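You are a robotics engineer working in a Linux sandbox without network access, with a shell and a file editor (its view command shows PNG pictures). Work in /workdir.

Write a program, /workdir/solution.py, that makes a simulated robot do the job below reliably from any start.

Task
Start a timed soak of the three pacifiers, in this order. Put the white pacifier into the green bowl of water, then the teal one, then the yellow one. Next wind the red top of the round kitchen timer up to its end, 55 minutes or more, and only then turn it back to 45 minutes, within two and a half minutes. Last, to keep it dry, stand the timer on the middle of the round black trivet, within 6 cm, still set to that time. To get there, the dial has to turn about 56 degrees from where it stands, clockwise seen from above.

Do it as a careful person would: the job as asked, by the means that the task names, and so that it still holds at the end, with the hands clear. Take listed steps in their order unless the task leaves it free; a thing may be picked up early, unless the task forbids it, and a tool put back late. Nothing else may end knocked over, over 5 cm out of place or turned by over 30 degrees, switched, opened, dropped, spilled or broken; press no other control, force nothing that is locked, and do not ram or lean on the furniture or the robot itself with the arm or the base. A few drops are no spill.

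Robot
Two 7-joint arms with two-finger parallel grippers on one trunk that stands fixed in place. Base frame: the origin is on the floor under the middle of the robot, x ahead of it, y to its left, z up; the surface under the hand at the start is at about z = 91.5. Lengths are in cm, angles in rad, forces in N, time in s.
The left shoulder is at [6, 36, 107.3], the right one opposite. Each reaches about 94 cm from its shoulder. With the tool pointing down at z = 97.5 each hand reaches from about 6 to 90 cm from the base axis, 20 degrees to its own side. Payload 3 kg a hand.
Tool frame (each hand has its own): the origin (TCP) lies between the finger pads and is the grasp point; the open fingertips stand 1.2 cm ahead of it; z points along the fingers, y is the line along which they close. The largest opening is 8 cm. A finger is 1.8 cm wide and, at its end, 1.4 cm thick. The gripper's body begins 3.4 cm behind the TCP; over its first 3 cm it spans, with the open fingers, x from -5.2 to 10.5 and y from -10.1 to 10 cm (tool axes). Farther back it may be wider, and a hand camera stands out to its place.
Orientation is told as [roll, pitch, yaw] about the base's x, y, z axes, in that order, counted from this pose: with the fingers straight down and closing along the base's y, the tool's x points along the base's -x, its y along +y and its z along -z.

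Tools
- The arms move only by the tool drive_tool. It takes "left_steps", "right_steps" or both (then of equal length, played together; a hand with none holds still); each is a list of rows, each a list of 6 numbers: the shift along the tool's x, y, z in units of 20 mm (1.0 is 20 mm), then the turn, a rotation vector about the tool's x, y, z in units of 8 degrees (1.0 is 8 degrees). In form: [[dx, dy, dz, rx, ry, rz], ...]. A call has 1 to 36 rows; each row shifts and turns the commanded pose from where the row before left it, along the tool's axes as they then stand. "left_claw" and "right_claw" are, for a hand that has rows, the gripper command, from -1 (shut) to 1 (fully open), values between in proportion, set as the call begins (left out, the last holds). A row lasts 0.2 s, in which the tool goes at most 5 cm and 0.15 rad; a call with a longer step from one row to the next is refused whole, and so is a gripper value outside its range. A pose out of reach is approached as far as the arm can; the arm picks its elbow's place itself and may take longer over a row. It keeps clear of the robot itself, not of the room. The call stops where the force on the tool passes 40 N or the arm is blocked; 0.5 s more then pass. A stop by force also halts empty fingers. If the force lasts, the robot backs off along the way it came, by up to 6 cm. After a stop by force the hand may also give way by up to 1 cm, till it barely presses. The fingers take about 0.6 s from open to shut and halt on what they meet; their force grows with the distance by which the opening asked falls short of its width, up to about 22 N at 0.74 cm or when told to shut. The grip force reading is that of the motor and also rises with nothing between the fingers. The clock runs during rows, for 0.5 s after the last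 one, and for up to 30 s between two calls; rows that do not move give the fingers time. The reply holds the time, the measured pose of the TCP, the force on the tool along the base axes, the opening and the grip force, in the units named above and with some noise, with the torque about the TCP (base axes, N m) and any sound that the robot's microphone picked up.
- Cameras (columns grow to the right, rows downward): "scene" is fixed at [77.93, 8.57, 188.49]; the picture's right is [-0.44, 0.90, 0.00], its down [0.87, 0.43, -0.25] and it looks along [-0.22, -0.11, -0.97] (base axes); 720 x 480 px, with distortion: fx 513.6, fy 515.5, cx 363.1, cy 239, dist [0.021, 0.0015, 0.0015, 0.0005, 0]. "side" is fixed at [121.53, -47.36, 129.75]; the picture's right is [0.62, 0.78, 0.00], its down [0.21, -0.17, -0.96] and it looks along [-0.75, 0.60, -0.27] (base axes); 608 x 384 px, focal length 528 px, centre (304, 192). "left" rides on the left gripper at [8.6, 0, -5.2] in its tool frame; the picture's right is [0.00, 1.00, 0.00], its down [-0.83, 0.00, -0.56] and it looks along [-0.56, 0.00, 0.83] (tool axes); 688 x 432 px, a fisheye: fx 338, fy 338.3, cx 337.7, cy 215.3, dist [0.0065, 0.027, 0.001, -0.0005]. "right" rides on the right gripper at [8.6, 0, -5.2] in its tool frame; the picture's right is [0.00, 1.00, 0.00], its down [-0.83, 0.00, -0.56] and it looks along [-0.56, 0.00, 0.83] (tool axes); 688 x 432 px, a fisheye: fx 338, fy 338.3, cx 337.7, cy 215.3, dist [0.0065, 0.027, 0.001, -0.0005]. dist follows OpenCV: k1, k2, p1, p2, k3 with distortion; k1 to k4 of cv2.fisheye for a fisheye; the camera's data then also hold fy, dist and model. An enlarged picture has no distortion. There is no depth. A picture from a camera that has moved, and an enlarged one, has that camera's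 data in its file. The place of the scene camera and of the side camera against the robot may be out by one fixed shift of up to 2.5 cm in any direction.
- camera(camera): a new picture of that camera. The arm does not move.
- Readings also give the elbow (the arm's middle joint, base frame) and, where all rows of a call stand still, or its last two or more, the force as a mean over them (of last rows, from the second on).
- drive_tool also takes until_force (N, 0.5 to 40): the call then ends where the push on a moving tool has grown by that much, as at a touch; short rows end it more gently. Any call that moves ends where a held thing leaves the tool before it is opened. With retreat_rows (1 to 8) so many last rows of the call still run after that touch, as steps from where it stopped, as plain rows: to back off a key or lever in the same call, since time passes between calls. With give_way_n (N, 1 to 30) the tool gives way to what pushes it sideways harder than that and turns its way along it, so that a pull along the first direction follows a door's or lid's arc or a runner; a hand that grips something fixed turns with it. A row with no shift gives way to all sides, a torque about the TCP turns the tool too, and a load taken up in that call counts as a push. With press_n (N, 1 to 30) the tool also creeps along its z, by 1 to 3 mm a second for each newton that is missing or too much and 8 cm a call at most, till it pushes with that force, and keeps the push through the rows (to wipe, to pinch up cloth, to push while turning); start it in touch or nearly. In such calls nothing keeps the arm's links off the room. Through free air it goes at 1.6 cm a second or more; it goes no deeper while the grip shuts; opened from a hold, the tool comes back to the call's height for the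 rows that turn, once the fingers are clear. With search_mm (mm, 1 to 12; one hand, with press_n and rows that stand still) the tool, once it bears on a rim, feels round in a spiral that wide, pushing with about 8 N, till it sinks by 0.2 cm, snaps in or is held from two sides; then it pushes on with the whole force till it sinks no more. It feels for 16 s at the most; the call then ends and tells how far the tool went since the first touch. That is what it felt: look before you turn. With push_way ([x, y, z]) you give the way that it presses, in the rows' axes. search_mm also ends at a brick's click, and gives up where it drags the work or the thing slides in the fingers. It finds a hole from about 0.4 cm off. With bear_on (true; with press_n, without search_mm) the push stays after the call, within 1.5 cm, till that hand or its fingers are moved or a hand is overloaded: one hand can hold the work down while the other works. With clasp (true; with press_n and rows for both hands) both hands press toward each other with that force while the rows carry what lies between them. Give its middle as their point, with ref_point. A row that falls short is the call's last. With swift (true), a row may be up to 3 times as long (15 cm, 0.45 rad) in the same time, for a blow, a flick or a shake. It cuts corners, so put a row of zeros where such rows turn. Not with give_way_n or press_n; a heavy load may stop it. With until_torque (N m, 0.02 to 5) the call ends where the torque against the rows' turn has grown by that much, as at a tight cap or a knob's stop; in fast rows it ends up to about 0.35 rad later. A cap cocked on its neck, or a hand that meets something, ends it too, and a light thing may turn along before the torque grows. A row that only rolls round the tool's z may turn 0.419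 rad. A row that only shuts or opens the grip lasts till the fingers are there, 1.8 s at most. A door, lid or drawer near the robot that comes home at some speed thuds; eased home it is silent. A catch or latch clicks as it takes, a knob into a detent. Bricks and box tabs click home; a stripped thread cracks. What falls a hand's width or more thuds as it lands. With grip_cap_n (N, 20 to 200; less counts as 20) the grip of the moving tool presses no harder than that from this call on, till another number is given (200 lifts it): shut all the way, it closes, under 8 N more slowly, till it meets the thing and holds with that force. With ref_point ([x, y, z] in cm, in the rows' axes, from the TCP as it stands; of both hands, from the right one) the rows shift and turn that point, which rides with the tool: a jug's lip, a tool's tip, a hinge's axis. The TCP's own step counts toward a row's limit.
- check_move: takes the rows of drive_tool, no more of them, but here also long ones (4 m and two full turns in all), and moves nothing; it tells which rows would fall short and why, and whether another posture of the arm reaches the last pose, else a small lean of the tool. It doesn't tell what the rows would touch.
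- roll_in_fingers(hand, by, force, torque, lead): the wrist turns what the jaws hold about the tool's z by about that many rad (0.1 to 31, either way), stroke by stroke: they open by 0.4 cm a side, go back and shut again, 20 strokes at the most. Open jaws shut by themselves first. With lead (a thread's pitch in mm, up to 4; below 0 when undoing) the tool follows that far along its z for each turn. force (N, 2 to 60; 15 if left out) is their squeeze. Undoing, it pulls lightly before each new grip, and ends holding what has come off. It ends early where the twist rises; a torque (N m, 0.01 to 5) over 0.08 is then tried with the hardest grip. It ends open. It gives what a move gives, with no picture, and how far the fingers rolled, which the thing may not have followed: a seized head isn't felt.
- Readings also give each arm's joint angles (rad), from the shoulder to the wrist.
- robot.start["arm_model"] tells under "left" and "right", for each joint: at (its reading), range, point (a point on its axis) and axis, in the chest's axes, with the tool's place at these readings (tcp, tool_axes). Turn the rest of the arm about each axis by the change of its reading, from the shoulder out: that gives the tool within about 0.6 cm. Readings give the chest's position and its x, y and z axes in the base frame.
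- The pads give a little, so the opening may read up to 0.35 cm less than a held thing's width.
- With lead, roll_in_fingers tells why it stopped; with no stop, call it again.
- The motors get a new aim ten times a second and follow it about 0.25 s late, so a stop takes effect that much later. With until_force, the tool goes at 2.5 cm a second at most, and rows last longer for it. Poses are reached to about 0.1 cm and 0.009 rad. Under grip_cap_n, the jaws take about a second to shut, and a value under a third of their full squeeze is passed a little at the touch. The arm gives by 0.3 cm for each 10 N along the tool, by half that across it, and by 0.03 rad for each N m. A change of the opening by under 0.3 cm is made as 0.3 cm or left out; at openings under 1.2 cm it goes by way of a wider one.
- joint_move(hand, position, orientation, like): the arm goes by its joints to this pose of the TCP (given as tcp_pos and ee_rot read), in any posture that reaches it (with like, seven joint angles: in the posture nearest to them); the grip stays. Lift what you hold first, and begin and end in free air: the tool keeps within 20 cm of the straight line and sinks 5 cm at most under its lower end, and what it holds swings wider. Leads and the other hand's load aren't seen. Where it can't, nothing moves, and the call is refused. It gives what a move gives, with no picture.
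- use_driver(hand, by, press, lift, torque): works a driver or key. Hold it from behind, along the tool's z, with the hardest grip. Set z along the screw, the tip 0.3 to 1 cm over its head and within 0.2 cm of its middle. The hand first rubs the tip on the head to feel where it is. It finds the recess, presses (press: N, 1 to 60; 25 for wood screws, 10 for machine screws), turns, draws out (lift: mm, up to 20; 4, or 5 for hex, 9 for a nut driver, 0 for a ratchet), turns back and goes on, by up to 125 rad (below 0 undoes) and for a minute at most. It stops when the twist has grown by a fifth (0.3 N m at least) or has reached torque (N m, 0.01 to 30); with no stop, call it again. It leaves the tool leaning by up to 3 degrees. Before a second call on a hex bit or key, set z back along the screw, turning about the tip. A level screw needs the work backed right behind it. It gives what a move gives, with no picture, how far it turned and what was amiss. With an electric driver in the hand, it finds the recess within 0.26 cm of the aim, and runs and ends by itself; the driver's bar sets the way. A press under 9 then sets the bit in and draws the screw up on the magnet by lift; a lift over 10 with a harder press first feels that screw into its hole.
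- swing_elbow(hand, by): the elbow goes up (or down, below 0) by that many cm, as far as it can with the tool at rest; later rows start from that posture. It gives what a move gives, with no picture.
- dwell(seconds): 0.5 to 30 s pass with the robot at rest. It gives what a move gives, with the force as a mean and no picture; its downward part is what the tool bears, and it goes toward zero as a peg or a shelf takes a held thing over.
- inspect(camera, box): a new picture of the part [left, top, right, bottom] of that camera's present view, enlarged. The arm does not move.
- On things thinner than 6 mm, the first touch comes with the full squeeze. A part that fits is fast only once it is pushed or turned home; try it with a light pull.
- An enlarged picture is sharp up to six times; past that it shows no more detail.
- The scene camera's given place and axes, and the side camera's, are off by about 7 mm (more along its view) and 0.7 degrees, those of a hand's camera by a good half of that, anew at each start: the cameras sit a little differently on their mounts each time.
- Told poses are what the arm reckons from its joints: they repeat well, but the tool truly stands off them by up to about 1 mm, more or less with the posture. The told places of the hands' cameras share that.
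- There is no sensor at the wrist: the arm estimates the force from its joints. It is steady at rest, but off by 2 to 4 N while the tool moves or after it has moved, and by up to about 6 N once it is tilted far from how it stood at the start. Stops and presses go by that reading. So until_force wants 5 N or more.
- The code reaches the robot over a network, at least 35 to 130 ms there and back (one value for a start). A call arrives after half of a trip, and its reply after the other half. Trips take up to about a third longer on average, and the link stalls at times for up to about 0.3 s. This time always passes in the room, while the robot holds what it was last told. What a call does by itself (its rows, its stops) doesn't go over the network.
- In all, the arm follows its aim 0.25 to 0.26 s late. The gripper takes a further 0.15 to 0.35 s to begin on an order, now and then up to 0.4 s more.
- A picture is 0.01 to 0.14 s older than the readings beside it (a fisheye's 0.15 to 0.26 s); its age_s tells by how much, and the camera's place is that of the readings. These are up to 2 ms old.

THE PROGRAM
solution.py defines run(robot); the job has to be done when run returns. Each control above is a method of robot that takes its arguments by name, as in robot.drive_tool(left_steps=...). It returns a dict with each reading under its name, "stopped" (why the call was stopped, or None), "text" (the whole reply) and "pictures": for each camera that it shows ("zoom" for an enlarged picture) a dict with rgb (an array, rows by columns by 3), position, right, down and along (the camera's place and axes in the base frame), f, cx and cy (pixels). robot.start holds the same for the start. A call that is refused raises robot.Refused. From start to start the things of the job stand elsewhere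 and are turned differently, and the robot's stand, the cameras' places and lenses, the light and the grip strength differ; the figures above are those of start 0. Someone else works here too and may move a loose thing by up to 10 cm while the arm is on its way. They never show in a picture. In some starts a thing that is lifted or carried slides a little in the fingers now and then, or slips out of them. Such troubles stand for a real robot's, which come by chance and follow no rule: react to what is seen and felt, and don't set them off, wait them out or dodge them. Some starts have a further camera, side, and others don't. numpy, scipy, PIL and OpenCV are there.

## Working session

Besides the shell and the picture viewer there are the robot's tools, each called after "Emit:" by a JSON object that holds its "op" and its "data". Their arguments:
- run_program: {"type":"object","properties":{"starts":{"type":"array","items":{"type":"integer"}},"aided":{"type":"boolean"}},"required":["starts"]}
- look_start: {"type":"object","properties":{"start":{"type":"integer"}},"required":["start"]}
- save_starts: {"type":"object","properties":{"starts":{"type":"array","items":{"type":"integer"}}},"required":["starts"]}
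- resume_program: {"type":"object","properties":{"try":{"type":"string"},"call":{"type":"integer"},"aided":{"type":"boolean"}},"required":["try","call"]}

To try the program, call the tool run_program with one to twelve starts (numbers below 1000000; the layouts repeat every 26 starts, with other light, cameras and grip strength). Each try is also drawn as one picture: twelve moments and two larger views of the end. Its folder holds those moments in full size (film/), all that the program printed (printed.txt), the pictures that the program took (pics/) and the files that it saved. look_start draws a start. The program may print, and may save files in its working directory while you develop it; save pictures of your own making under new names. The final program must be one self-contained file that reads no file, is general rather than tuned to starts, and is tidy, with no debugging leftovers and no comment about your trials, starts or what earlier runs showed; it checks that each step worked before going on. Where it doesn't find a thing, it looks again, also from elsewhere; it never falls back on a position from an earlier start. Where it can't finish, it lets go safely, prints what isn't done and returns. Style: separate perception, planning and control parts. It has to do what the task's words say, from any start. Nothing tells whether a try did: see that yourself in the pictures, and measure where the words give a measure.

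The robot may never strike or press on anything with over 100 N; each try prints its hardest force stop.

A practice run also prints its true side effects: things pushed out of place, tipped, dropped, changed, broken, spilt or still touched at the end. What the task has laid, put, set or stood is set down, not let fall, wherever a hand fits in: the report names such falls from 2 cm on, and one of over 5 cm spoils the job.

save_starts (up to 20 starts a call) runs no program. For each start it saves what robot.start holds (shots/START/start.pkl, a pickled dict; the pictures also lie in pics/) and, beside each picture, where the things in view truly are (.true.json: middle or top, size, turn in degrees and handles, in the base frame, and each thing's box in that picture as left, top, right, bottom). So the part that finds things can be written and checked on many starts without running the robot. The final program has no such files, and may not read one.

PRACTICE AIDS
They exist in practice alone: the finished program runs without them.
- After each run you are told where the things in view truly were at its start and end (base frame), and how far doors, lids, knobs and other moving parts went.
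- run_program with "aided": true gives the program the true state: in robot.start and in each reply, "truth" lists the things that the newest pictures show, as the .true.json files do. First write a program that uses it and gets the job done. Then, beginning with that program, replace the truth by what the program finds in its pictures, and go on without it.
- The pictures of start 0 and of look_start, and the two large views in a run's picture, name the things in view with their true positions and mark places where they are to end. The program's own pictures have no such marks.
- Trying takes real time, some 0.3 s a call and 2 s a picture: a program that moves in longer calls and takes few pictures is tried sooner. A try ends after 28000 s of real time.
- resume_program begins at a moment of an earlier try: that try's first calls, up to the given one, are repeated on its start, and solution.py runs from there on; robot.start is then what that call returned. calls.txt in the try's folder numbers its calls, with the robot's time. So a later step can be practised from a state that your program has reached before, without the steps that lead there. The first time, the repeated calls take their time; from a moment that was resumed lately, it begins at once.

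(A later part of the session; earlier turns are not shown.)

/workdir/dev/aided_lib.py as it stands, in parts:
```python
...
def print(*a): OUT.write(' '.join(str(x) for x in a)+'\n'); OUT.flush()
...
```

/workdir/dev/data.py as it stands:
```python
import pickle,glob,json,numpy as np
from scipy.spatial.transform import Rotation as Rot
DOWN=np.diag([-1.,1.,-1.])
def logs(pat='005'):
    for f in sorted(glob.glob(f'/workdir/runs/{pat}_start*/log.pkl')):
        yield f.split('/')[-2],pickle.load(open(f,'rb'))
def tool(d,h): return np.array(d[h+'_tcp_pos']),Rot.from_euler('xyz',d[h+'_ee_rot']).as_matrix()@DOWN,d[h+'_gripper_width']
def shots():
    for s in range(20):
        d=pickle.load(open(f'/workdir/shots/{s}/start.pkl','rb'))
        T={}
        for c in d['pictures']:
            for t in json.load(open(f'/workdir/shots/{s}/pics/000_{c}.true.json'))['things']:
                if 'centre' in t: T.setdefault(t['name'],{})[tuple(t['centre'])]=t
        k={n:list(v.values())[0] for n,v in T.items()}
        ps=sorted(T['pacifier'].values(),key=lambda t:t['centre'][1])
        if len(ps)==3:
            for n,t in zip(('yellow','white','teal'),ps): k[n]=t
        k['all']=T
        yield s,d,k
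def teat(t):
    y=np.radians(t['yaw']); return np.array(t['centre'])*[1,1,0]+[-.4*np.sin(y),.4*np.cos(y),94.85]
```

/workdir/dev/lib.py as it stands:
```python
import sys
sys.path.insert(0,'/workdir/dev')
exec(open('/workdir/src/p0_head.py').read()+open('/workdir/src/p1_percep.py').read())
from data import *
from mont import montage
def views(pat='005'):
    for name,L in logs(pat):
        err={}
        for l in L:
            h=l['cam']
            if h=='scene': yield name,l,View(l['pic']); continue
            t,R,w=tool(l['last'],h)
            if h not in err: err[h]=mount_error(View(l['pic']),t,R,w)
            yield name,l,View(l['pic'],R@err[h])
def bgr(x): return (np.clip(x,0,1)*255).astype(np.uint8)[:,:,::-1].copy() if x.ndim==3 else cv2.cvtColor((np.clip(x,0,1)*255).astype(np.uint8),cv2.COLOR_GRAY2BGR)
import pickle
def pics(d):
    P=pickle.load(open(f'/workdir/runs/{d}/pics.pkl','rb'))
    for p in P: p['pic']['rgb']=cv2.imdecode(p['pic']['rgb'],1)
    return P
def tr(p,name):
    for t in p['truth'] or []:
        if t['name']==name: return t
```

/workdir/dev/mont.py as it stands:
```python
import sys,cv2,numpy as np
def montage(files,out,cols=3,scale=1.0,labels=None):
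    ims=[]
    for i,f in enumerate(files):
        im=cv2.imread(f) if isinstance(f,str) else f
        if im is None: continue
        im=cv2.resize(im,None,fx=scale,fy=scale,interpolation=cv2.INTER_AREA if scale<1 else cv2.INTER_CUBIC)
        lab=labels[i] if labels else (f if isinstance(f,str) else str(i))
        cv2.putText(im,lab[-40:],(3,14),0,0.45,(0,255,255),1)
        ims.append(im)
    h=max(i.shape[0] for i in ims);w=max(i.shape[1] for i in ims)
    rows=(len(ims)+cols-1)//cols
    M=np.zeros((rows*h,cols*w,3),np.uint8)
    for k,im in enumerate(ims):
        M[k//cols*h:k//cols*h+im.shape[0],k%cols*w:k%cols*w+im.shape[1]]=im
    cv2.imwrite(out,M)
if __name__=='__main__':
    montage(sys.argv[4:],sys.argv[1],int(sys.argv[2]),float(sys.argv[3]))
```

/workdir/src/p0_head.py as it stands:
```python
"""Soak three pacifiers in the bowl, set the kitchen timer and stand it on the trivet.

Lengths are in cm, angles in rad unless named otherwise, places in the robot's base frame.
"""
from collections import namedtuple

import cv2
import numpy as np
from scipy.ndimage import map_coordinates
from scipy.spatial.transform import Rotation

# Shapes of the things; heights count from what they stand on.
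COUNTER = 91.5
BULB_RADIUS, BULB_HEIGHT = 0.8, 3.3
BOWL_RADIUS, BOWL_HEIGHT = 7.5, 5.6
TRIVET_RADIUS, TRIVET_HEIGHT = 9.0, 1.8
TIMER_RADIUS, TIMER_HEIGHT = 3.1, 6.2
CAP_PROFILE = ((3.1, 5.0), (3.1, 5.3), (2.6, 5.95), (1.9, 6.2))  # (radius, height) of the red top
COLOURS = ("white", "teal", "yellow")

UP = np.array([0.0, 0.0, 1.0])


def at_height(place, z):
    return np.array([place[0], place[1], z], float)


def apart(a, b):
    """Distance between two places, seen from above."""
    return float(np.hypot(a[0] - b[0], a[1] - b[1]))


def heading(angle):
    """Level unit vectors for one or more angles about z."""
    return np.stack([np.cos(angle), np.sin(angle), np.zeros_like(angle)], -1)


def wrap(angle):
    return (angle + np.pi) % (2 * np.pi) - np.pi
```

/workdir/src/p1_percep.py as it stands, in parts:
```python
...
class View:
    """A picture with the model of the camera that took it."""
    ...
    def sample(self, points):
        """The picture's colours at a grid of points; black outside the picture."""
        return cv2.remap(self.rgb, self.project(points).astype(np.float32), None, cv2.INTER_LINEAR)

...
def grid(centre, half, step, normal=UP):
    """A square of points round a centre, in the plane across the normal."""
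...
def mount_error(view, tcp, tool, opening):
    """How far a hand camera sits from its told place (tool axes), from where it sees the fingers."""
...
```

Emit:
{"op": "run_program", "data": {"starts": [34,41,28,3], "aided": true}}

```text
start 34: the program ran to its end; ended at 188 s after 124 calls; force stops 0; side effects: pacifier was dropped, not set down; pacifier was let fall 7 cm into its place; picture: runs/011_start34/film.png
truly, at the start (base frame, cm): pacifier middle [65.0, -13.4, 93.5], turned 0.0 degrees; cereal bowl middle [87.3, -12.1, 94.3], turned 19.0 degrees; pacifier middle [81.0, 1.6, 93.5], turned 0.0 degrees; pacifier middle [63.0, -23.4, 93.5], turned 0.0 degrees; dial middle [68.0, 2.0, 96.3], turned to 289.2 degrees (shut 0.0, open 355.0); kitchen timer middle [68.0, 2.0, 93.2], turned 0.0 degrees; trivet top [68.0, 21.0, 93.3], turned 0.0 degrees; bottle teat middle [70.5, 37.0, 105.1], turned 0.0 degrees; muffin box lid middle [80.1, -47.0, 98.4], turned to -0.0 degrees (shut 0.0, open 150.0); trivet middle [68.0, 21.0, 92.4], turned 0.0 degrees; muffin middle [74.0, -48.6, 95.4]; baby bottle middle [70.5, 37.0, 97.6], turned 0.0 degrees; muffin middle [89.8, -39.1, 95.4]; muffin middle [85.6, -46.0, 95.4]; muffin box middle [80.0, -47.0, 93.5], turned 59.0 degrees; muffin middle [69.9, -55.5, 95.4]
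truly, at the end (base frame, cm): pacifier middle [82.0, -0.5, 92.8], turned 123.0 degrees; cereal bowl middle [87.3, -12.1, 94.3], turned 19.0 degrees; pacifier middle [81.0, 1.6, 93.5], turned 1.0 degrees; pacifier middle [63.0, -23.4, 93.5], turned 0.0 degrees; dial middle [68.0, 2.0, 96.3], turned to 270.4 degrees (shut 0.0, open 355.0); kitchen timer middle [68.0, 2.0, 93.2], turned 0.0 degrees; trivet top [68.0, 21.0, 93.3], turned 0.0 degrees; bottle teat middle [70.5, 37.0, 105.1], turned 0.0 degrees; paper towel middle [51.2, -54.5, 91.6], its own corners [[39.0, -51.0, 91.5], [53.4, -67.0, 91.5], [63.4, -58.0, 91.7], [49.0, -42.0, 91.5]], 100% lying open; baby bottle middle [70.5, 37.0, 97.6], turned 0.0 degrees; muffin middle [69.9, -55.5, 95.4]; trivet middle [68.0, 21.0, 92.4], turned 0.0 degrees
truly, parts that move: dial turns from 0 (shut) to 355 (open) degrees: 289.2 at the start, 270.4 to 289.2 on the way, 270.4 at the end; muffin box lid turns from 0 (shut) to 150 (open) degrees: -0 at the start, -0 to -0 on the way, -0 at the end
stopped: the white pacifier could not be put into the bowl; not done: put the white pacifier into the bowl, put the teal pacifier into the bowl, put the yellow pacifier into the bowl, set the timer, stand the timer on the trivet

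start 41: the program ran to its end; ended at 311 s after 236 calls; force stops 1, the hardest at 42 N; side effects: pacifier was dropped, not set down; pacifier was let fall 5 cm into its place; picture: runs/011_start41/film.png
truly, at the start (base frame, cm): pacifier middle [60.0, -8.4, 93.5], turned 0.0 degrees; cereal bowl middle [71.9, -7.4, 94.3], turned 178.0 degrees; pacifier middle [76.0, 6.6, 93.5], turned 0.0 degrees; pacifier middle [58.0, -18.4, 93.5], turned 0.0 degrees; dial middle [63.0, 7.0, 96.3], turned to 289.2 degrees (shut 0.0, open 355.0); kitchen timer middle [63.0, 7.0, 93.2], turned 0.0 degrees; trivet top [63.0, 26.0, 93.3], turned 0.0 degrees; bottle teat middle [65.5, 42.0, 105.1], turned 0.0 degrees; muffin box lid middle [75.1, -42.0, 98.4], turned to -0.0 degrees (shut 0.0, open 150.0); muffin middle [69.0, -43.6, 95.4]; trivet middle [63.0, 26.0, 92.4], turned 0.0 degrees; muffin middle [84.8, -34.1, 95.4]; baby bottle middle [65.5, 42.0, 97.6], turned 0.0 degrees; muffin middle [80.6, -41.0, 95.4]; muffin box middle [75.0, -42.0, 93.5], turned 59.0 degrees; muffin middle [64.9, -50.5, 95.4]
truly, at the end (base frame, cm): pacifier middle [73.5, -8.7, 94.4], turned 54.0 degrees; cereal bowl middle [73.0, -9.0, 94.3], turned 178.0 degrees; pacifier middle [83.2, 3.0, 93.2], turned -153.0 degrees; pacifier middle [58.0, -18.4, 93.5], turned 0.0 degrees; dial middle [63.0, 7.0, 96.3], turned to 258.1 degrees (shut 0.0, open 355.0); kitchen timer middle [63.0, 7.0, 93.2], turned 0.0 degrees; trivet top [63.0, 26.0, 93.3], turned 0.0 degrees; bottle teat middle [65.5, 42.0, 105.1], turned 0.0 degrees; paper towel middle [46.2, -49.5, 91.6], its own corners [[34.0, -46.0, 91.5], [48.4, -62.0, 91.5], [58.4, -53.0, 91.7], [44.0, -37.0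, 91.5]], 100% lying open; baby bottle middle [65.5, 42.0, 97.6], turned 0.0 degrees; muffin middle [64.9, -50.5, 95.4]; trivet middle [63.0, 26.0, 92.4], turned 0.0 degrees; muffin middle [69.0, -43.6, 95.4]; muffin box lid middle [75.1, -42.0, 98.4], turned to -0.0 degrees (shut 0.0, open 150.0)
truly, parts that move: dial turns from 0 (shut) to 355 (open) degrees: 289.2 at the start, 258.1 to 289.2 on the way, 258.1 at the end; muffin box lid turns from 0 (shut) to 150 (open) degrees: -0 at the start, -0 to -0 on the way, -0 at the end
done: put the white pacifier into the bowl
stopped: the teal pacifier could not be put into the bowl; not done: put the teal pacifier into the bowl, put the yellow pacifier into the bowl, set the timer, stand the timer on the trivet

start 28: the program ran to its end; ended at 163 s after 108 calls; force stops 1, the hardest at 41 N; side effects: pacifier was dropped, not set down; pacifier was let fall 7 cm into its place; picture: runs/011_start28/film.png
truly, at the start (base frame, cm): pacifier middle [60.0, -18.4, 93.5], turned 0.0 degrees; cereal bowl middle [82.2, -15.1, 94.3], turned 3.0 degrees; pacifier middle [76.0, -3.4, 93.5], turned 0.0 degrees; pacifier middle [58.0, -28.4, 93.5], turned 0.0 degrees; dial middle [63.0, -3.0, 96.3], turned to 289.3 degrees (shut 0.0, open 355.0); kitchen timer middle [63.0, -3.0, 93.2], turned 0.0 degrees; trivet top [63.0, 16.0, 93.3], turned 0.0 degrees; bottle teat middle [65.5, 32.0, 105.1], turned 0.0 degrees; baby bottle middle [65.5, 32.0, 97.6], turned 0.0 degrees; trivet middle [63.0, 16.0, 92.4], turned 0.0 degrees; cookie middle [80.1, 28.8, 94.4], turned 120.0 degrees; cookie middle [80.1, 28.8, 93.4], turned -120.0 degrees; cookie middle [78.7, 36.5, 94.4], turned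 -120.0 degrees; walnut middle [79.2, 13.5, 93.0], turned -180.0 degrees; cookie middle [80.1, 28.8, 92.4], turned 0.0 degrees; cookie box lid middle [86.5, 33.9, 98.4], turned to -0.0 degrees (shut 0.0, open 150.0)
truly, at the end (base frame, cm): pacifier middle [78.3, -22.9, 93.8], turned -154.0 degrees; cereal bowl middle [82.2, -15.1, 94.3], turned 3.0 degrees; pacifier middle [76.0, -3.4, 93.5], turned 0.0 degrees; pacifier middle [58.0, -28.4, 93.5], turned 0.0 degrees; dial middle [63.0, -3.0, 96.3], turned to 272.9 degrees (shut 0.0, open 355.0); kitchen timer middle [63.0, -3.0, 93.2], turned 0.0 degrees; trivet top [63.0, 16.0, 93.3], turned 0.0 degrees; bottle teat middle [65.5, 32.0, 105.1], turned 0.0 degrees; baby bottle middle [65.5, 32.0, 97.6], turned 0.0 degrees; paper towel middle [46.2, -59.5, 91.6], its own corners [[34.0, -56.0, 91.5], [48.4, -72.0, 91.5], [58.4, -63.0, 91.7], [44.0, -47.0, 91.5]], 100% lying open; muffin middle [69.0, -53.6, 95.4]; muffin middle [64.9, -60.5, 95.4]; trivet middle [63.0, 16.0, 92.4], turned 0.0 degrees
truly, parts that move: dial turns from 0 (shut) to 355 (open) degrees: 289.3 at the start, 272.9 to 289.3 on the way, 272.9 at the end; cookie box lid turns from 0 (shut) to 150 (open) degrees: -0 at the start, -0 to -0 on the way, -0 at the end; muffin box lid turns from 0 (shut) to 150 (open) degrees: -0 at the start, -0 to -0 on the way, -0 at the end
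stopped: the white pacifier could not be put into the bowl; not done: put the white pacifier into the bowl, put the teal pacifier into the bowl, put the yellow pacifier into the bowl, set the timer, stand the timer on the trivet

start 3: the program ran to its end; ended at 261 s after 217 calls; force stops 0; side effects: pacifier was dropped, not set down; pacifier was let fall 8 cm into its place; picture: runs/011_start3/film.png
truly, at the start (base frame, cm): pacifier middle [65.0, -8.4, 93.5], turned 0.0 degrees; cereal bowl middle [83.1, -8.0, 94.3], turned 148.0 degrees; pacifier middle [81.0, 6.6, 93.5], turned 0.0 degrees; pacifier middle [63.0, -18.4, 93.5], turned 0.0 degrees; dial middle [68.0, 7.0, 96.3], turned to 289.3 degrees (shut 0.0, open 355.0); kitchen timer middle [68.0, 7.0, 93.2], turned 0.0 degrees; trivet top [68.0, 26.0, 93.3], turned 0.0 degrees; bottle teat middle [70.5, 42.0, 105.1], turned 0.0 degrees; trivet middle [68.0, 26.0, 92.4], turned 0.0 degrees; baby bottle middle [70.5, 42.0, 97.6], turned 0.0 degrees; walnut middle [84.2, 23.5, 93.0], turned -180.0 degrees; walnut middle [85.2, 20.6, 93.0], turned -6.0 degrees; nut tub lid middle [89.5, 22.0, 96.4], turned 20.0 degrees; walnut middle [86.4, 17.5, 93.0], turned -9.0 degrees; muffin middle [74.0, -43.6, 95.4]; muffin box lid middle [80.1, -42.0, 98.4], turned to -0.0 degrees (shut 0.0, open 150.0)
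truly, at the end (base frame, cm): pacifier middle [85.2, -9.8, 94.4], turned -53.0 degrees; cereal bowl middle [83.1, -8.1, 94.3], turned 149.0 degrees; pacifier middle [78.3, 2.6, 92.9], turned -23.0 degrees; pacifier middle [63.0, -18.4, 93.5], turned 0.0 degrees; dial middle [68.0, 7.0, 96.3], turned to 263.2 degrees (shut 0.0, open 355.0); kitchen timer middle [68.0, 7.0, 93.2], turned 0.0 degrees; trivet top [68.0, 26.0, 93.3], turned 0.0 degrees; bottle teat middle [70.5, 42.0, 105.1], turned 0.0 degrees; paper towel middle [51.2, -49.5, 91.6], its own corners [[39.0, -46.0, 91.5], [53.4, -62.0, 91.5], [63.4, -53.0, 91.7], [49.0, -37.0, 91.5]], 100% lying open; baby bottle middle [70.5, 42.0, 97.6], turned 0.0 degrees; muffin middle [69.9, -50.5, 95.4]; trivet middle [68.0, 26.0, 92.4], turned 0.0 degrees; muffin middle [74.0, -43.6, 95.4]
truly, parts that move: dial turns from 0 (shut) to 355 (open) degrees: 289.3 at the start, 263.2 to 289.3 on the way, 263.2 at the end; muffin box lid turns from 0 (shut) to 150 (open) degrees: -0 at the start, -0 to -0 on the way, -0 at the end
done: put the white pacifier into the bowl
stopped: the teal pacifier could not be put into the bowl; not done: put the teal pacifier into the bowl, put the yellow pacifier into the bowl, set the timer, stand the timer on the trivet
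```

```bash
cd /workdir && grep -v "find bowl\|find timer\|mount_error" runs/011_start28/log.txt | cut -c1-190 | sed -n 1,140p
```

```text
   pic0 call3 scene  
4.4 find trivet (72.00, 0.00) 50 -> (([63.16 15.29 93.30], 0.98))
4.4 find white (72.00, 0.00) 50 -> (([60.06 -19.19 94.80], 0.96), ([66.96 -53.43 94.80], 0.45), ([18.39 -49.80 94.80], 0.35))
4.4 find teal (72.00, 0.00) 50 -> (([76.34 -4.02 94.80], 0.86))
4.4 find yellow (72.00, 0.00) 50 -> (([58.10 -29.19 94.80], 0.61))
4.4 >> put_in white
4.4 >> _pick r white 0
   pic1 call7 right  
15.1 sight_pacifier white [60.06 -19.19 94.80] 5.00 -> S([59.95 -18.00 94.68] 0.92 0.92)
   pic2 call9 right  
16.7 sight_pacifier white [60.00 -17.99 94.80] 3.50 -> S([59.99 -18.03 94.82] 0.86 0.86)
16.7 bulb_between S([59.95 -18.00 94.68] 0.92 0.92) S([59.99 -18.03 94.82] 0.86 0.86) -> [59.98 -18.03 94.80]
20.0 move r <r [59.87 -18.07 95.34] y3.46 l0.20> 1.00 touch=8 -> True at <r [59.86 -18.06 95.35] y3.45 l0.20> w3.99
   pic3 call12 right  
20.0 sight_pacifier white [59.98 -18.03 94.80] 3.50 -> S([60.04 -18.06 94.74] 0.86 0.86)
21.4 grip r 2.10 -> 2.10
22.5 grip r 0 -> 0.90
24.1 _pick r white 0 -> True
28.5 grip r 0 -> 0.00
   DROPPED
28.5 >> _release_in_bowl r
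30.0 _release_in_bowl r -> False
30.0 >> _lies_in_bowl r white False
   pic4 call22 right  pac[78.3, -23.0, 93.8]t51
32.9 bowl_holds [82.22 -15.09 97.10] white -> False
32.9 find white [82.22 -15.09 97.10] 25 -> (([79.39 -23.55 94.80], 0.84), ([89.73 8.27 94.80], 0.38))
32.9 _lies_in_bowl r white False -> False
32.9 >> _pick r white 1
   pic5 call25 right  pac[78.3, -23.0, 93.8]t51
38.8 sight_pacifier white [79.39 -23.55 94.80] 5.00 -> S([79.35 -23.59 94.78] 0.89 0.89)
   pic6 call27 right  pac[78.3, -23.0, 93.8]t51
40.4 sight_pacifier white [79.35 -23.60 94.80] 3.50 -> S([79.27 -23.71 94.72] 0.89 0.89)
40.4 bulb_between S([79.35 -23.59 94.78] 0.89 0.89) S([79.27 -23.71 94.72] 0.89 0.89) -> [79.46 -23.17 93.80]
   pic7 call29 right  pac[78.3, -23.0, 93.8]t51
41.8 sight_pacifier white [79.46 -23.17 93.80] 3.50 -> S([79.54 -23.12 93.84] 0.88 0.88)
41.8 bulb_between S([79.27 -23.71 94.72] 0.89 0.89) S([79.54 -23.12 93.84] 0.88 0.88) -> [79.86 -22.27 92.30]
   STOP call 30 stopped in row 3 (right hand): the force on the tool passed its limit  [1.0, 0.2, -0.8] [1.3, -0.7, -0.3]
43.3 move r <r [79.86 -22.27 96.90] y1.23 l0.00> 3.30 4.00 -> False at <r [79.69 -22.46 98.37] y1.23 l0.00> w3.99
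   pic8 call31 right  pac[78.3, -23.0, 93.8]t51
43.3 sight_pacifier white [79.86 -22.27 92.30] 3.50 -> S([79.96 -21.97 92.55] 0.70 0.71)
43.3 bulb_between S([79.54 -23.12 93.84] 0.88 0.88) S([79.96 -21.97 92.55] 0.70 0.71) -> [79.33 -23.73 94.80]
   pic9 call33 right  pac[78.3, -23.0, 93.8]t51
44.8 sight_pacifier white [79.33 -23.73 94.80] 3.50 -> S([79.30 -23.66 94.83] 0.89 0.89)
44.8 bulb_between S([79.96 -21.97 92.55] 0.70 0.71) S([79.30 -23.66 94.83] 0.89 0.89) -> [79.30 -23.65 94.80]
   pic10 call35 right  pac[78.3, -23.0, 93.8]t51
46.3 sight_pacifier white [79.30 -23.65 94.80] 3.50 -> S([79.27 -23.70 94.76] 0.89 0.89)
46.3 bulb_between S([79.30 -23.66 94.83] 0.89 0.89) S([79.27 -23.70 94.76] 0.89 0.89) -> [79.26 -23.72 94.80]
   STOP call 37 stopped in row 4 (right hand): the force on the tool changed by as muc [-0.1, 0.5, -1.1] [-0.9, -0.2, -1.7]
49.4 move r <r [79.30 -23.62 95.34] y1.21 l0.20> 1.00 touch=8 -> False at <r [79.31 -23.57 96.03] y1.21 l0.20> w3.99
   pic11 call38 right  pac[78.3, -23.0, 93.7]t50
49.4 sight_pacifier white [79.26 -23.72 94.80] 3.50 -> S([79.10 -23.85 94.64] 0.88 0.88)
49.4 >> search white r
   pic12 call41 right  pac[78.3, -22.9, 93.8]t51
55.9 find white [79.26 -23.72 94.80] 20 -> (([79.43 -23.48 94.80], 0.84), ([57.72 -7.47 94.80], 0.33))
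55.9 _pick r white 1 -> False
55.9 >> _pick r white 2
   pic13 call44 right  pac[78.3, -22.9, 93.8]t51
61.9 sight_pacifier white [79.43 -23.48 94.80] 5.00 -> S([79.40 -23.70 94.70] 0.89 0.89)
   pic14 call46 right  pac[78.3, -22.9, 93.8]t51
63.4 sight_pacifier white [79.39 -23.74 94.80] 3.50 -> S([79.26 -23.72 94.78] 0.89 0.89)
63.4 bulb_between S([79.40 -23.70 94.70] 0.89 0.89) S([79.26 -23.72 94.78] 0.89 0.89) -> [79.26 -23.73 94.80]
   STOP call 48 stopped in row 4 (right hand): the force on the tool changed by as muc [0.2, 1.0, -1.1] [-0.7, 0.4, -1.0]
66.5 move r <r [79.30 -23.63 95.34] y1.21 l0.20> 1.00 touch=8 -> False at <r [79.30 -23.57 96.01] y1.22 l0.20> w4.01
   pic15 call49 right  pac[78.3, -22.9, 93.7]t51
66.5 sight_pacifier white [79.26 -23.73 94.80] 3.50 -> S([79.14 -23.83 94.68] 0.88 0.88)
66.5 >> search white r
   pic16 call52 right  pac[78.3, -22.9, 93.8]t51
73.0 find white [79.26 -23.73 94.80] 20 -> (([79.43 -23.49 94.80], 0.84), ([57.70 -7.37 94.80], 0.31))
73.0 _pick r white 2 -> False
73.0 >> _pick r white 3
   pic17 call55 right  pac[78.3, -22.9, 93.8]t51
79.0 sight_pacifier white [79.43 -23.49 94.80] 5.00 -> S([79.35 -23.60 94.74] 0.89 0.89)
   pic18 call57 right  pac[78.3, -22.9, 93.8]t51
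80.5 sight_pacifier white [79.34 -23.62 94.80] 3.50 -> S([79.28 -23.69 94.74] 0.89 0.89)
80.5 bulb_between S([79.35 -23.60 94.74] 0.89 0.89) S([79.28 -23.69 94.74] 0.89 0.89) -> [79.26 -23.73 94.80]
   STOP call 59 stopped in row 4 (right hand): the force on the tool changed by as muc [-0.7, 0.3, -1.2] [-0.8, 1.2, -1.0]
83.7 move r <r [79.30 -23.62 95.34] y1.21 l0.20> 1.00 touch=8 -> False at <r [79.29 -23.58 96.02] y1.21 l0.20> w3.99
   pic19 call60 right  pac[78.3, -22.9, 93.7]t51
83.7 sight_pacifier white [79.26 -23.73 94.80] 3.50 -> S([79.15 -23.80 94.70] 0.87 0.87)
83.7 >> search white r
   pic20 call63 right  pac[78.3, -22.9, 93.8]t51
90.2 find white [79.26 -23.73 94.80] 20 -> (([79.45 -23.47 94.80], 0.84), ([57.69 -7.44 94.80], 0.31))
90.2 _pick r white 3 -> False
90.2 >> _pick r white 4
   pic21 call66 right  pac[78.3, -22.9, 93.8]t51
96.2 sight_pacifier white [79.45 -23.47 94.80] 5.00 -> S([79.36 -23.57 94.75] 0.89 0.89)
   pic22 call68 right  pac[78.3, -22.9, 93.8]t51
97.9 sight_pacifier white [79.36 -23.59 94.80] 3.50 -> S([79.29 -23.67 94.74] 0.89 0.89)
97.9 bulb_between S([79.36 -23.57 94.75] 0.89 0.89) S([79.29 -23.67 94.74] 0.89 0.89) -> [79.28 -23.70 94.80]
   STOP call 70 stopped in row 4 (right hand): the force on the tool changed by as muc [0.7, 0.8, -1.9] [0.2, 0.1, -1.7]
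101.0 move r <r [79.31 -23.60 95.34] y1.21 l0.20> 1.00 touch=8 -> False at <r [79.32 -23.57 96.04] y1.21 l0.20> w3.99
   pic23 call71 right  pac[78.3, -22.9, 93.7]t51
101.0 sight_pacifier white [79.28 -23.70 94.80] 3.50 -> S([79.17 -23.80 94.68] 0.87 0.88)
101.0 >> search white r
   pic24 call74 right  pac[78.3, -22.9, 93.8]t51
107.5 find white [79.28 -23.70 94.80] 20 -> (([79.48 -23.53 94.80], 0.85), ([57.70 -7.28 94.80], 0.32))
107.5 _pick r white 4 -> False
107.5 >> _pick r white 5
   pic25 call77 right  pac[78.3, -22.9, 93.8]t51
113.5 sight_pacifier white [79.48 -23.53 94.80] 5.00 -> S([79.35 -23.59 94.76] 0.89 0.89)
   pic26 call79 right  pac[78.3, -22.9, 93.8]t51
114.9 sight_pacifier white [79.34 -23.60 94.80] 3.50 -> S([79.29 -23.65 94.76] 0.89 0.89)
114.9 bulb_between S([79.35 -23.59 94.76] 0.89 0.89) S([79.29 -23.65 94.76] 0.89 0.89) -> [79.28 -23.67 94.80]
   STOP call 81 stopped in row 4 (right hand): the force on the tool changed by as muc [0.4, 0.9, -1.1] [0.4, 0.9, -0.8]
118.1 move r <r [79.32 -23.57 95.34] y1.21 l0.20> 1.00 touch=8 -> False at <r [79.31 -23.57 95.96] y1.21 l0.20> w3.99
   pic27 call82 right  pac[78.3, -22.9, 93.7]t50
118.1 sight_pacifier white [79.28 -23.67 94.80] 3.50 -> S([79.14 -23.78 94.66] 0.88 0.88)
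118.1 >> search white r
   pic28 call85 right  pac[78.3, -22.9, 93.8]t51
124.6 find white [79.28 -23.67 94.80] 20 -> (([79.44 -23.44 94.80], 0.84))
124.6 _pick r white 5 -> False
124.6 >> _pick r white 6
   pic29 call88 right  pac[78.3, -22.9, 93.8]t51
130.5 sight_pacifier white [79.44 -23.44 94.80] 5.00 -> S([79.38 -23.58 94.73] 0.89 0.89)
   pic30 call90 right  pac[78.3, -22.9, 93.8]t51
132.0 sight_pacifier white [79.37 -23.61 94.80] 3.50 -> S([79.31 -23.65 94.76] 0.89 0.89)
132.0 bulb_between S([79.38 -23.58 94.73] 0.89 0.89) S([79.31 -23.65 94.76] 0.89 0.89) -> [79.30 -23.67 94.80]
   STOP call 92 stopped in row 3 (right hand): the force on the tool changed by as muc [-0.5, 0.8, -0.9] [-0.1, 0.6, -0.2]
135.1 move r <r [79.34 -23.57 95.34] y1.21 l0.20> 1.00 touch=8 -> False at <r [79.34 -23.55 96.02] y1.22 l0.20> w3.99
   pic31 call93 right  pac[78.3, -22.9, 93.8]t50
135.1 sight_pacifier white [79.30 -23.67 94.80] 3.50 -> S([79.13 -23.73 94.70] 0.88 0.88)
135.1 >> search white r
   pic32 call96 right  pac[78.3, -22.9, 93.8]t51
141.7 find white [79.30 -23.67 94.80] 20 -> (([79.50 -23.48 94.80], 0.85), ([57.71 -7.30 94.80], 0.31))
141.7 _pick r white 6 -> False
141.7 >> _pick r white 7
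   pic33 call99 right  pac[78.3, -22.9, 93.8]t51
147.8 sight_pacifier white [79.50 -23.48 94.80] 5.00 -> S([79.38 -23.53 94.76] 0.89 0.89)
   pic34 call101 right  pac[78.3, -22.9, 93.8]t51
149.4 sight_pacifier white [79.37 -23.55 94.80] 3.50 -> S([79.30 -23.61 94.74] 0.89 0.89)
149.4 bulb_between S([79.38 -23.53 94.76] 0.89 0.89) S([79.30 -23.61 94.74] 0.89 0.89) -> [79.28 -23.65 94.80]
   STOP call 103 stopped in row 4 (right hand): the force on the tool changed by as muc [0.0, 1.3, -1.6] [0.1, 0.1, 0.7]
152.5 move r <r [79.32 -23.54 95.34] y1.21 l0.20> 1.00 touch=8 -> False at <r [79.34 -23.56 95.97] y1.22 l0.20> w3.99
   pic35 call104 right  pac[78.3, -22.9, 93.7]t50
152.5 sight_pacifier white [79.28 -23.65 94.80] 3.50 -> S([79.15 -23.74 94.68] 0.87 0.87)
152.5 >> search white r
   pic36 call107 right  pac[78.3, -22.9, 93.8]t51
159.0 find white [79.28 -23.65 94.80] 20 -> (([79.47 -23.39 94.80], 0.85), ([57.65 -7.19 94.80], 0.31))
159.0 _pick r white 7 -> False
END 163.3 cpu 6.0
```

```bash
cd /workdir/dev && python3 - <<'E'
from lib import *
ims=[];lab=[]
for d,idx in (('011_start28',(4,6,8,11)),('011_start34',(4,-4,-3,-2)),('011_start41',(4,-4,-3,-2)),('011_start3',(4,-4,-3,-2))):
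    P=pics(d)
    for i in idx: ims.append(P[i]['pic']['rgb'][:,:,::-1].copy()); lab.append(f'{d} {i%len(P)}')
montage(ims,'m1.png',4,0.65,lab)
E
cd ..; for s in 34 41 3; do echo == $s; grep "DROPPED\|STOP\|_pick r.*->\|_pick l.*->\|grip . 0\|_lies_in_bowl.*->" -A0 runs/011_start$s/log.txt | grep -v "^--" | cut -c1-110 | head -50; grep -o "pac\[.*" runs/011_start$s/log.txt | uniq | head -20; done
```

```text
== 34
22.7 grip r 0 -> 1.03
24.3 _pick r white 0 -> True
28.0 grip r 0 -> 0.00
   DROPPED
32.8 _lies_in_bowl r white False -> False
42.9 grip r 0 -> 1.03
44.4 _pick r white 1 -> True
48.4 grip r 0 -> 0.00
   DROPPED
52.7 _lies_in_bowl r white False -> False
60.1 _pick r white 2 -> False
81.7 _pick r white 3 -> False
102.5 _pick r white 4 -> False
120.0 _pick r white 5 -> False
143.3 _pick r white 6 -> False
188.2 _pick r white 7 -> False
pac[82.0, -0.5, 92.8]t119
== 41
37.7 grip r 0 -> 0.90
39.2 _pick r white 0 -> True
45.1 grip r 0 -> 0.00
   DROPPED
49.5 _lies_in_bowl r white False -> False
   STOP call 42 stopped in row 3 (right hand): the force on the tool changed by as muc [-0.8, 0.1, -0.9] [1.7,
75.2 _pick r white 1 -> False
90.8 grip r 0 -> 0.84
92.4 _pick r white 2 -> True
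96.7 grip r 0 -> 0.00
   DROPPED
107.1 _lies_in_bowl r white False -> False
123.3 grip r 0 -> 0.90
124.9 _pick r white 3 -> True
   STOP call 84 stopped in row 14 (right hand): the force on the tool changed by as mu [-0.2, 0.9, -1.3] [0.5,
142.8 _lies_in_bowl r white True -> True
163.1 grip l 0 -> 0.90
164.6 _pick l teal 0 -> True
168.3 grip l 0 -> 0.00
   DROPPED
172.7 _lies_in_bowl l teal False -> False
182.9 grip l 0 -> 0.90
184.4 _pick l teal 1 -> True
188.9 grip l 0 -> 0.00
   DROPPED
195.7 _lies_in_bowl l teal False -> False
   STOP call 142 stopped in row 2 (left hand): the force on the tool changed by as much [-0.9, -0.4, 5.0] [1.0
213.4 _pick l teal 2 -> False
   STOP call 161 stopped in row 2 (left hand): the force on the tool changed by as much [-0.6, -1.4, 1.7] [0.8
236.3 _pick l teal 3 -> False
256.8 _pick l teal 4 -> False
   STOP call 196 stopped in row 2 (left hand): the force on the tool passed its limit a [1.2, -1.5, 5.0] [0.7,
273.4 _pick l teal 5 -> False
   STOP call 213 stopped in row 2 (left hand): the force on the tool changed by as much [0.0, -1.0, 3.7] [1.7,
290.1 _pick l teal 6 -> False
   STOP call 230 stopped in row 2 (left hand): the force on the tool changed by as much [-0.5, -0.8, 2.2] [1.8
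306.8 _pick l teal 7 -> False
pac[63.6, -5.6, 93.7]t67
pac[63.5, -5.7, 93.7]t65
pac[63.5, -5.6, 93.7]t66
pac[72.4, -4.4, 94.4]t67
pac[72.4, -4.4, 94.4]t67 pac[83.4, 3.5, 93.2]t110
pac[72.4, -4.4, 94.4]t67 pac[83.5, 3.5, 93.1]t110
pac[72.4, -4.4, 94.4]t67 pac[83.4, 3.5, 92.8]t110
pac[72.4, -4.4, 94.4]t67 pac[83.3, 3.4, 93.2]t110
pac[72.8, -5.2, 95.0]t66 pac[83.4, 3.5, 93.0]t109
pac[73.5, -5.5, 94.4]t67 pac[83.3, 3.4, 93.2]t110
pac[73.5, -5.6, 94.4]t67 pac[83.3, 3.4, 93.2]t110
pac[72.4, -10.3, 94.5]t74 pac[83.4, 3.5, 92.9]t106
pac[73.5, -8.7, 94.4]t67 pac[83.3, 3.3, 93.2]t110
pac[73.5, -8.7, 94.4]t67 pac[83.3, 3.3, 92.9]t107
pac[73.5, -8.7, 94.4]t67 pac[83.2, 3.2, 93.2]t110
pac[73.5, -8.7, 94.4]t67 pac[83.3, 3.2, 93.2]t110
pac[73.5, -8.7, 94.4]t67 pac[83.3, 3.1, 92.9]t107
pac[73.5, -8.7, 94.4]t67 pac[83.2, 3.0, 93.2]t110
== 3
22.7 grip r 0 -> 0.92
24.3 _pick r white 0 -> True
28.4 grip r 0 -> 0.00
   DROPPED
32.8 _lies_in_bowl r white False -> False
44.8 _pick r white 1 -> False
74.2 grip r 0 -> 0.92
75.8 _pick r white 2 -> True
80.4 grip r 0 -> 0.00
   DROPPED
87.8 _lies_in_bowl r white False -> False
98.6 grip r 0 -> 0.84
100.2 _pick r white 3 -> True
   STOP call 75 stopped in row 13 (right hand): the force on the tool changed by as mu [-0.4, 2.8, 0.9] [0.1, 
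111.5 _lies_in_bowl r white True -> True
127.0 _pick r teal 0 -> False
137.3 grip r 0 -> 0.89
138.8 _pick r teal 1 -> True
142.3 grip r 0 -> 0.00
   DROPPED
147.0 _lies_in_bowl r teal False -> False
   STOP call 130 stopped in row 2 (left hand): the force on the tool changed by as much [-0.9, 5.1, 0.6] [-0.5
172.9 _pick l teal 2 -> False
   STOP call 147 stopped in row 2 (left hand): the force on the tool changed by as much [-1.6, 3.9, 2.5] [0.0,
186.5 _pick l teal 3 -> False
195.8 grip l 0 -> 0.84
197.3 _pick l teal 4 -> True
202.0 grip l 0 -> 0.00
   DROPPED
206.1 _lies_in_bowl l teal False -> False
   STOP call 182 stopped in row 2 (right hand): the force on the tool changed by as muc [2.3, 2.3, -2.9] [0.6,
227.5 _pick r teal 5 -> False
   STOP call 197 stopped in row 2 (right hand): the force on the tool changed by as muc [2.6, 2.0, -0.7] [0.7,
242.3 _pick r teal 6 -> False
   STOP call 212 stopped in row 2 (right hand): the force on the tool changed by as muc [1.4, 2.5, -1.4] [1.1,
256.7 _pick r teal 7 -> False
pac[85.3, -9.6, 94.4]t67
pac[85.3, -9.6, 94.4]t67 pac[88.3, 3.0, 93.2]t110
pac[85.2, -9.7, 94.4]t67 pac[88.1, 3.2, 93.4]t102
pac[85.2, -9.7, 94.4]t67 pac[88.3, 2.9, 93.2]t110
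pac[85.2, -9.8, 94.4]t67
pac[85.2, -9.8, 94.4]t67 pac[78.5, 2.6, 92.9]t118
pac[85.2, -9.8, 94.4]t67 pac[78.5, 2.6, 92.8]t118
pac[85.2, -9.8, 94.4]t67 pac[78.4, 2.6, 92.9]t118
pac[85.2, -9.8, 94.4]t67 pac[78.4, 2.6, 92.8]t118
pac[85.2, -9.8, 94.4]t67 pac[78.4, 2.6, 92.9]t118
pac[85.2, -9.8, 94.4]t67 pac[78.3, 2.6, 92.8]t119
pac[85.2, -9.8, 94.4]t67 pac[78.3, 2.6, 92.9]t118
```

View /workdir/dev/m1.png

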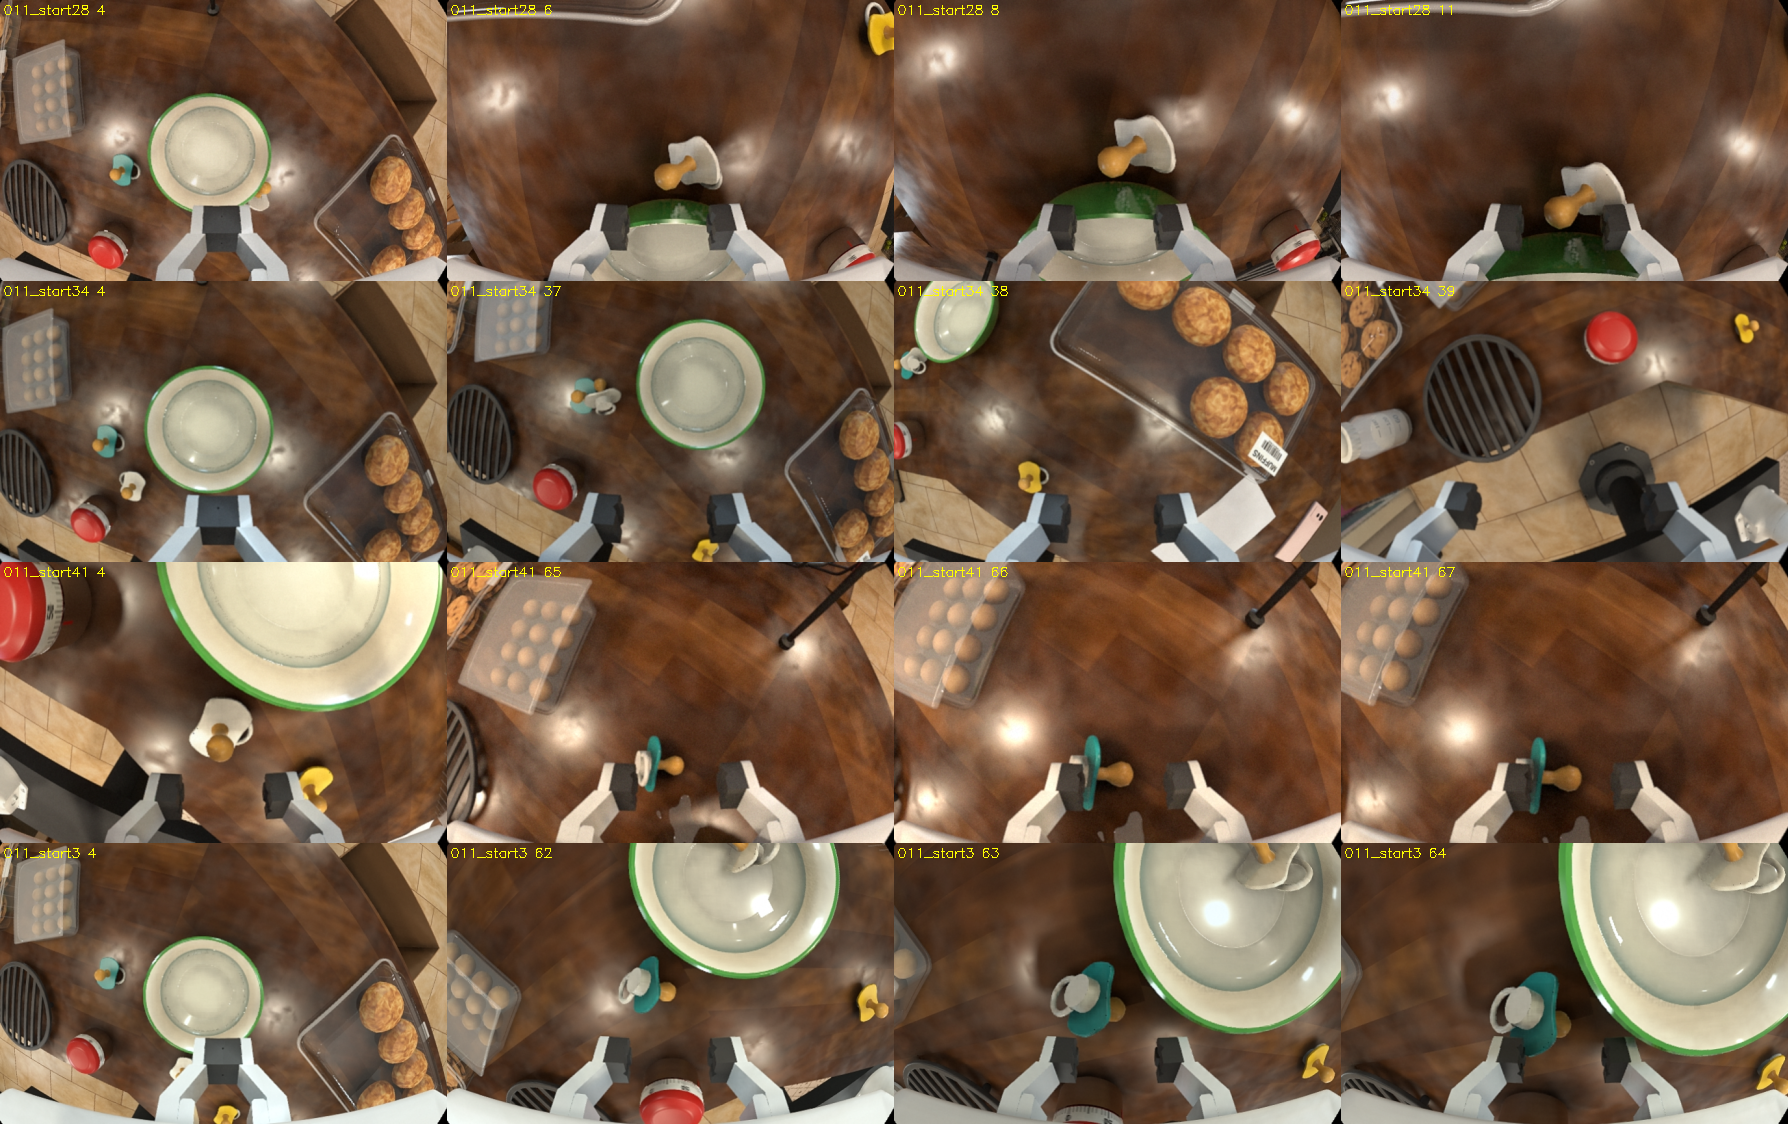

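```bash
cd /workdir/dev && cat > t20.py <<'E'
from lib import *
import glob
def hand_views(pat):
    for d in sorted(glob.glob(f'/workdir/runs/{pat}_start*')):
        d=d.split('/')[-1]; P=pics(d); err={}
        for i,p in enumerate(P):
            h=p['cam']
            if h not in('left','right'): continue
            t,R,w=tool(p['last'],h)
            if h not in err and w>3.5:
                e=mount_error(View(p['pic']),t,R,w)
                if e is not None: err[h]=e
            if h in err: yield d,i,p,View(p['pic'],R@err[h]),t,w
if __name__=='__main__':
    out=[]
    for d,i,p,v,t,w in hand_views('01[1]'):
        bowl=tr(p,'cereal bowl')
        for q in p['truth']:
            if q['name']=='pacifier' and q['tilt']>8 and q['centre'][2]<94.2 and t[2]>97.5:
                c=np.array(q['centre'])
                if apart(c,t)<20: out.append((d,i,q,v))
    print(len(out))
    ims=[];lab=[];last=None
    for d,i,q,v in out:
        key=(d,round(q['tilt']/10),round(q['centre'][0]/2),round(q['centre'][1]/2),tuple(np.round(v.origin/2)))
        if key in (last or []): continue
        last=(last or [])+[key]
        c=np.array(q['centre']); g=grid(c,5,0.05); im=bgr(v.sample(g)); cv2.circle(im,(100,100),3,(255,0,0),-1); ims.append(im); lab.append(f"{d[9:]} {i} t{q['tilt']} {v.origin[2]:.0f}")
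    montage(ims[:60],'m1.png',10,0.9,lab); print(len(ims))
E
python3 t20.py
```

```text
101
51
```

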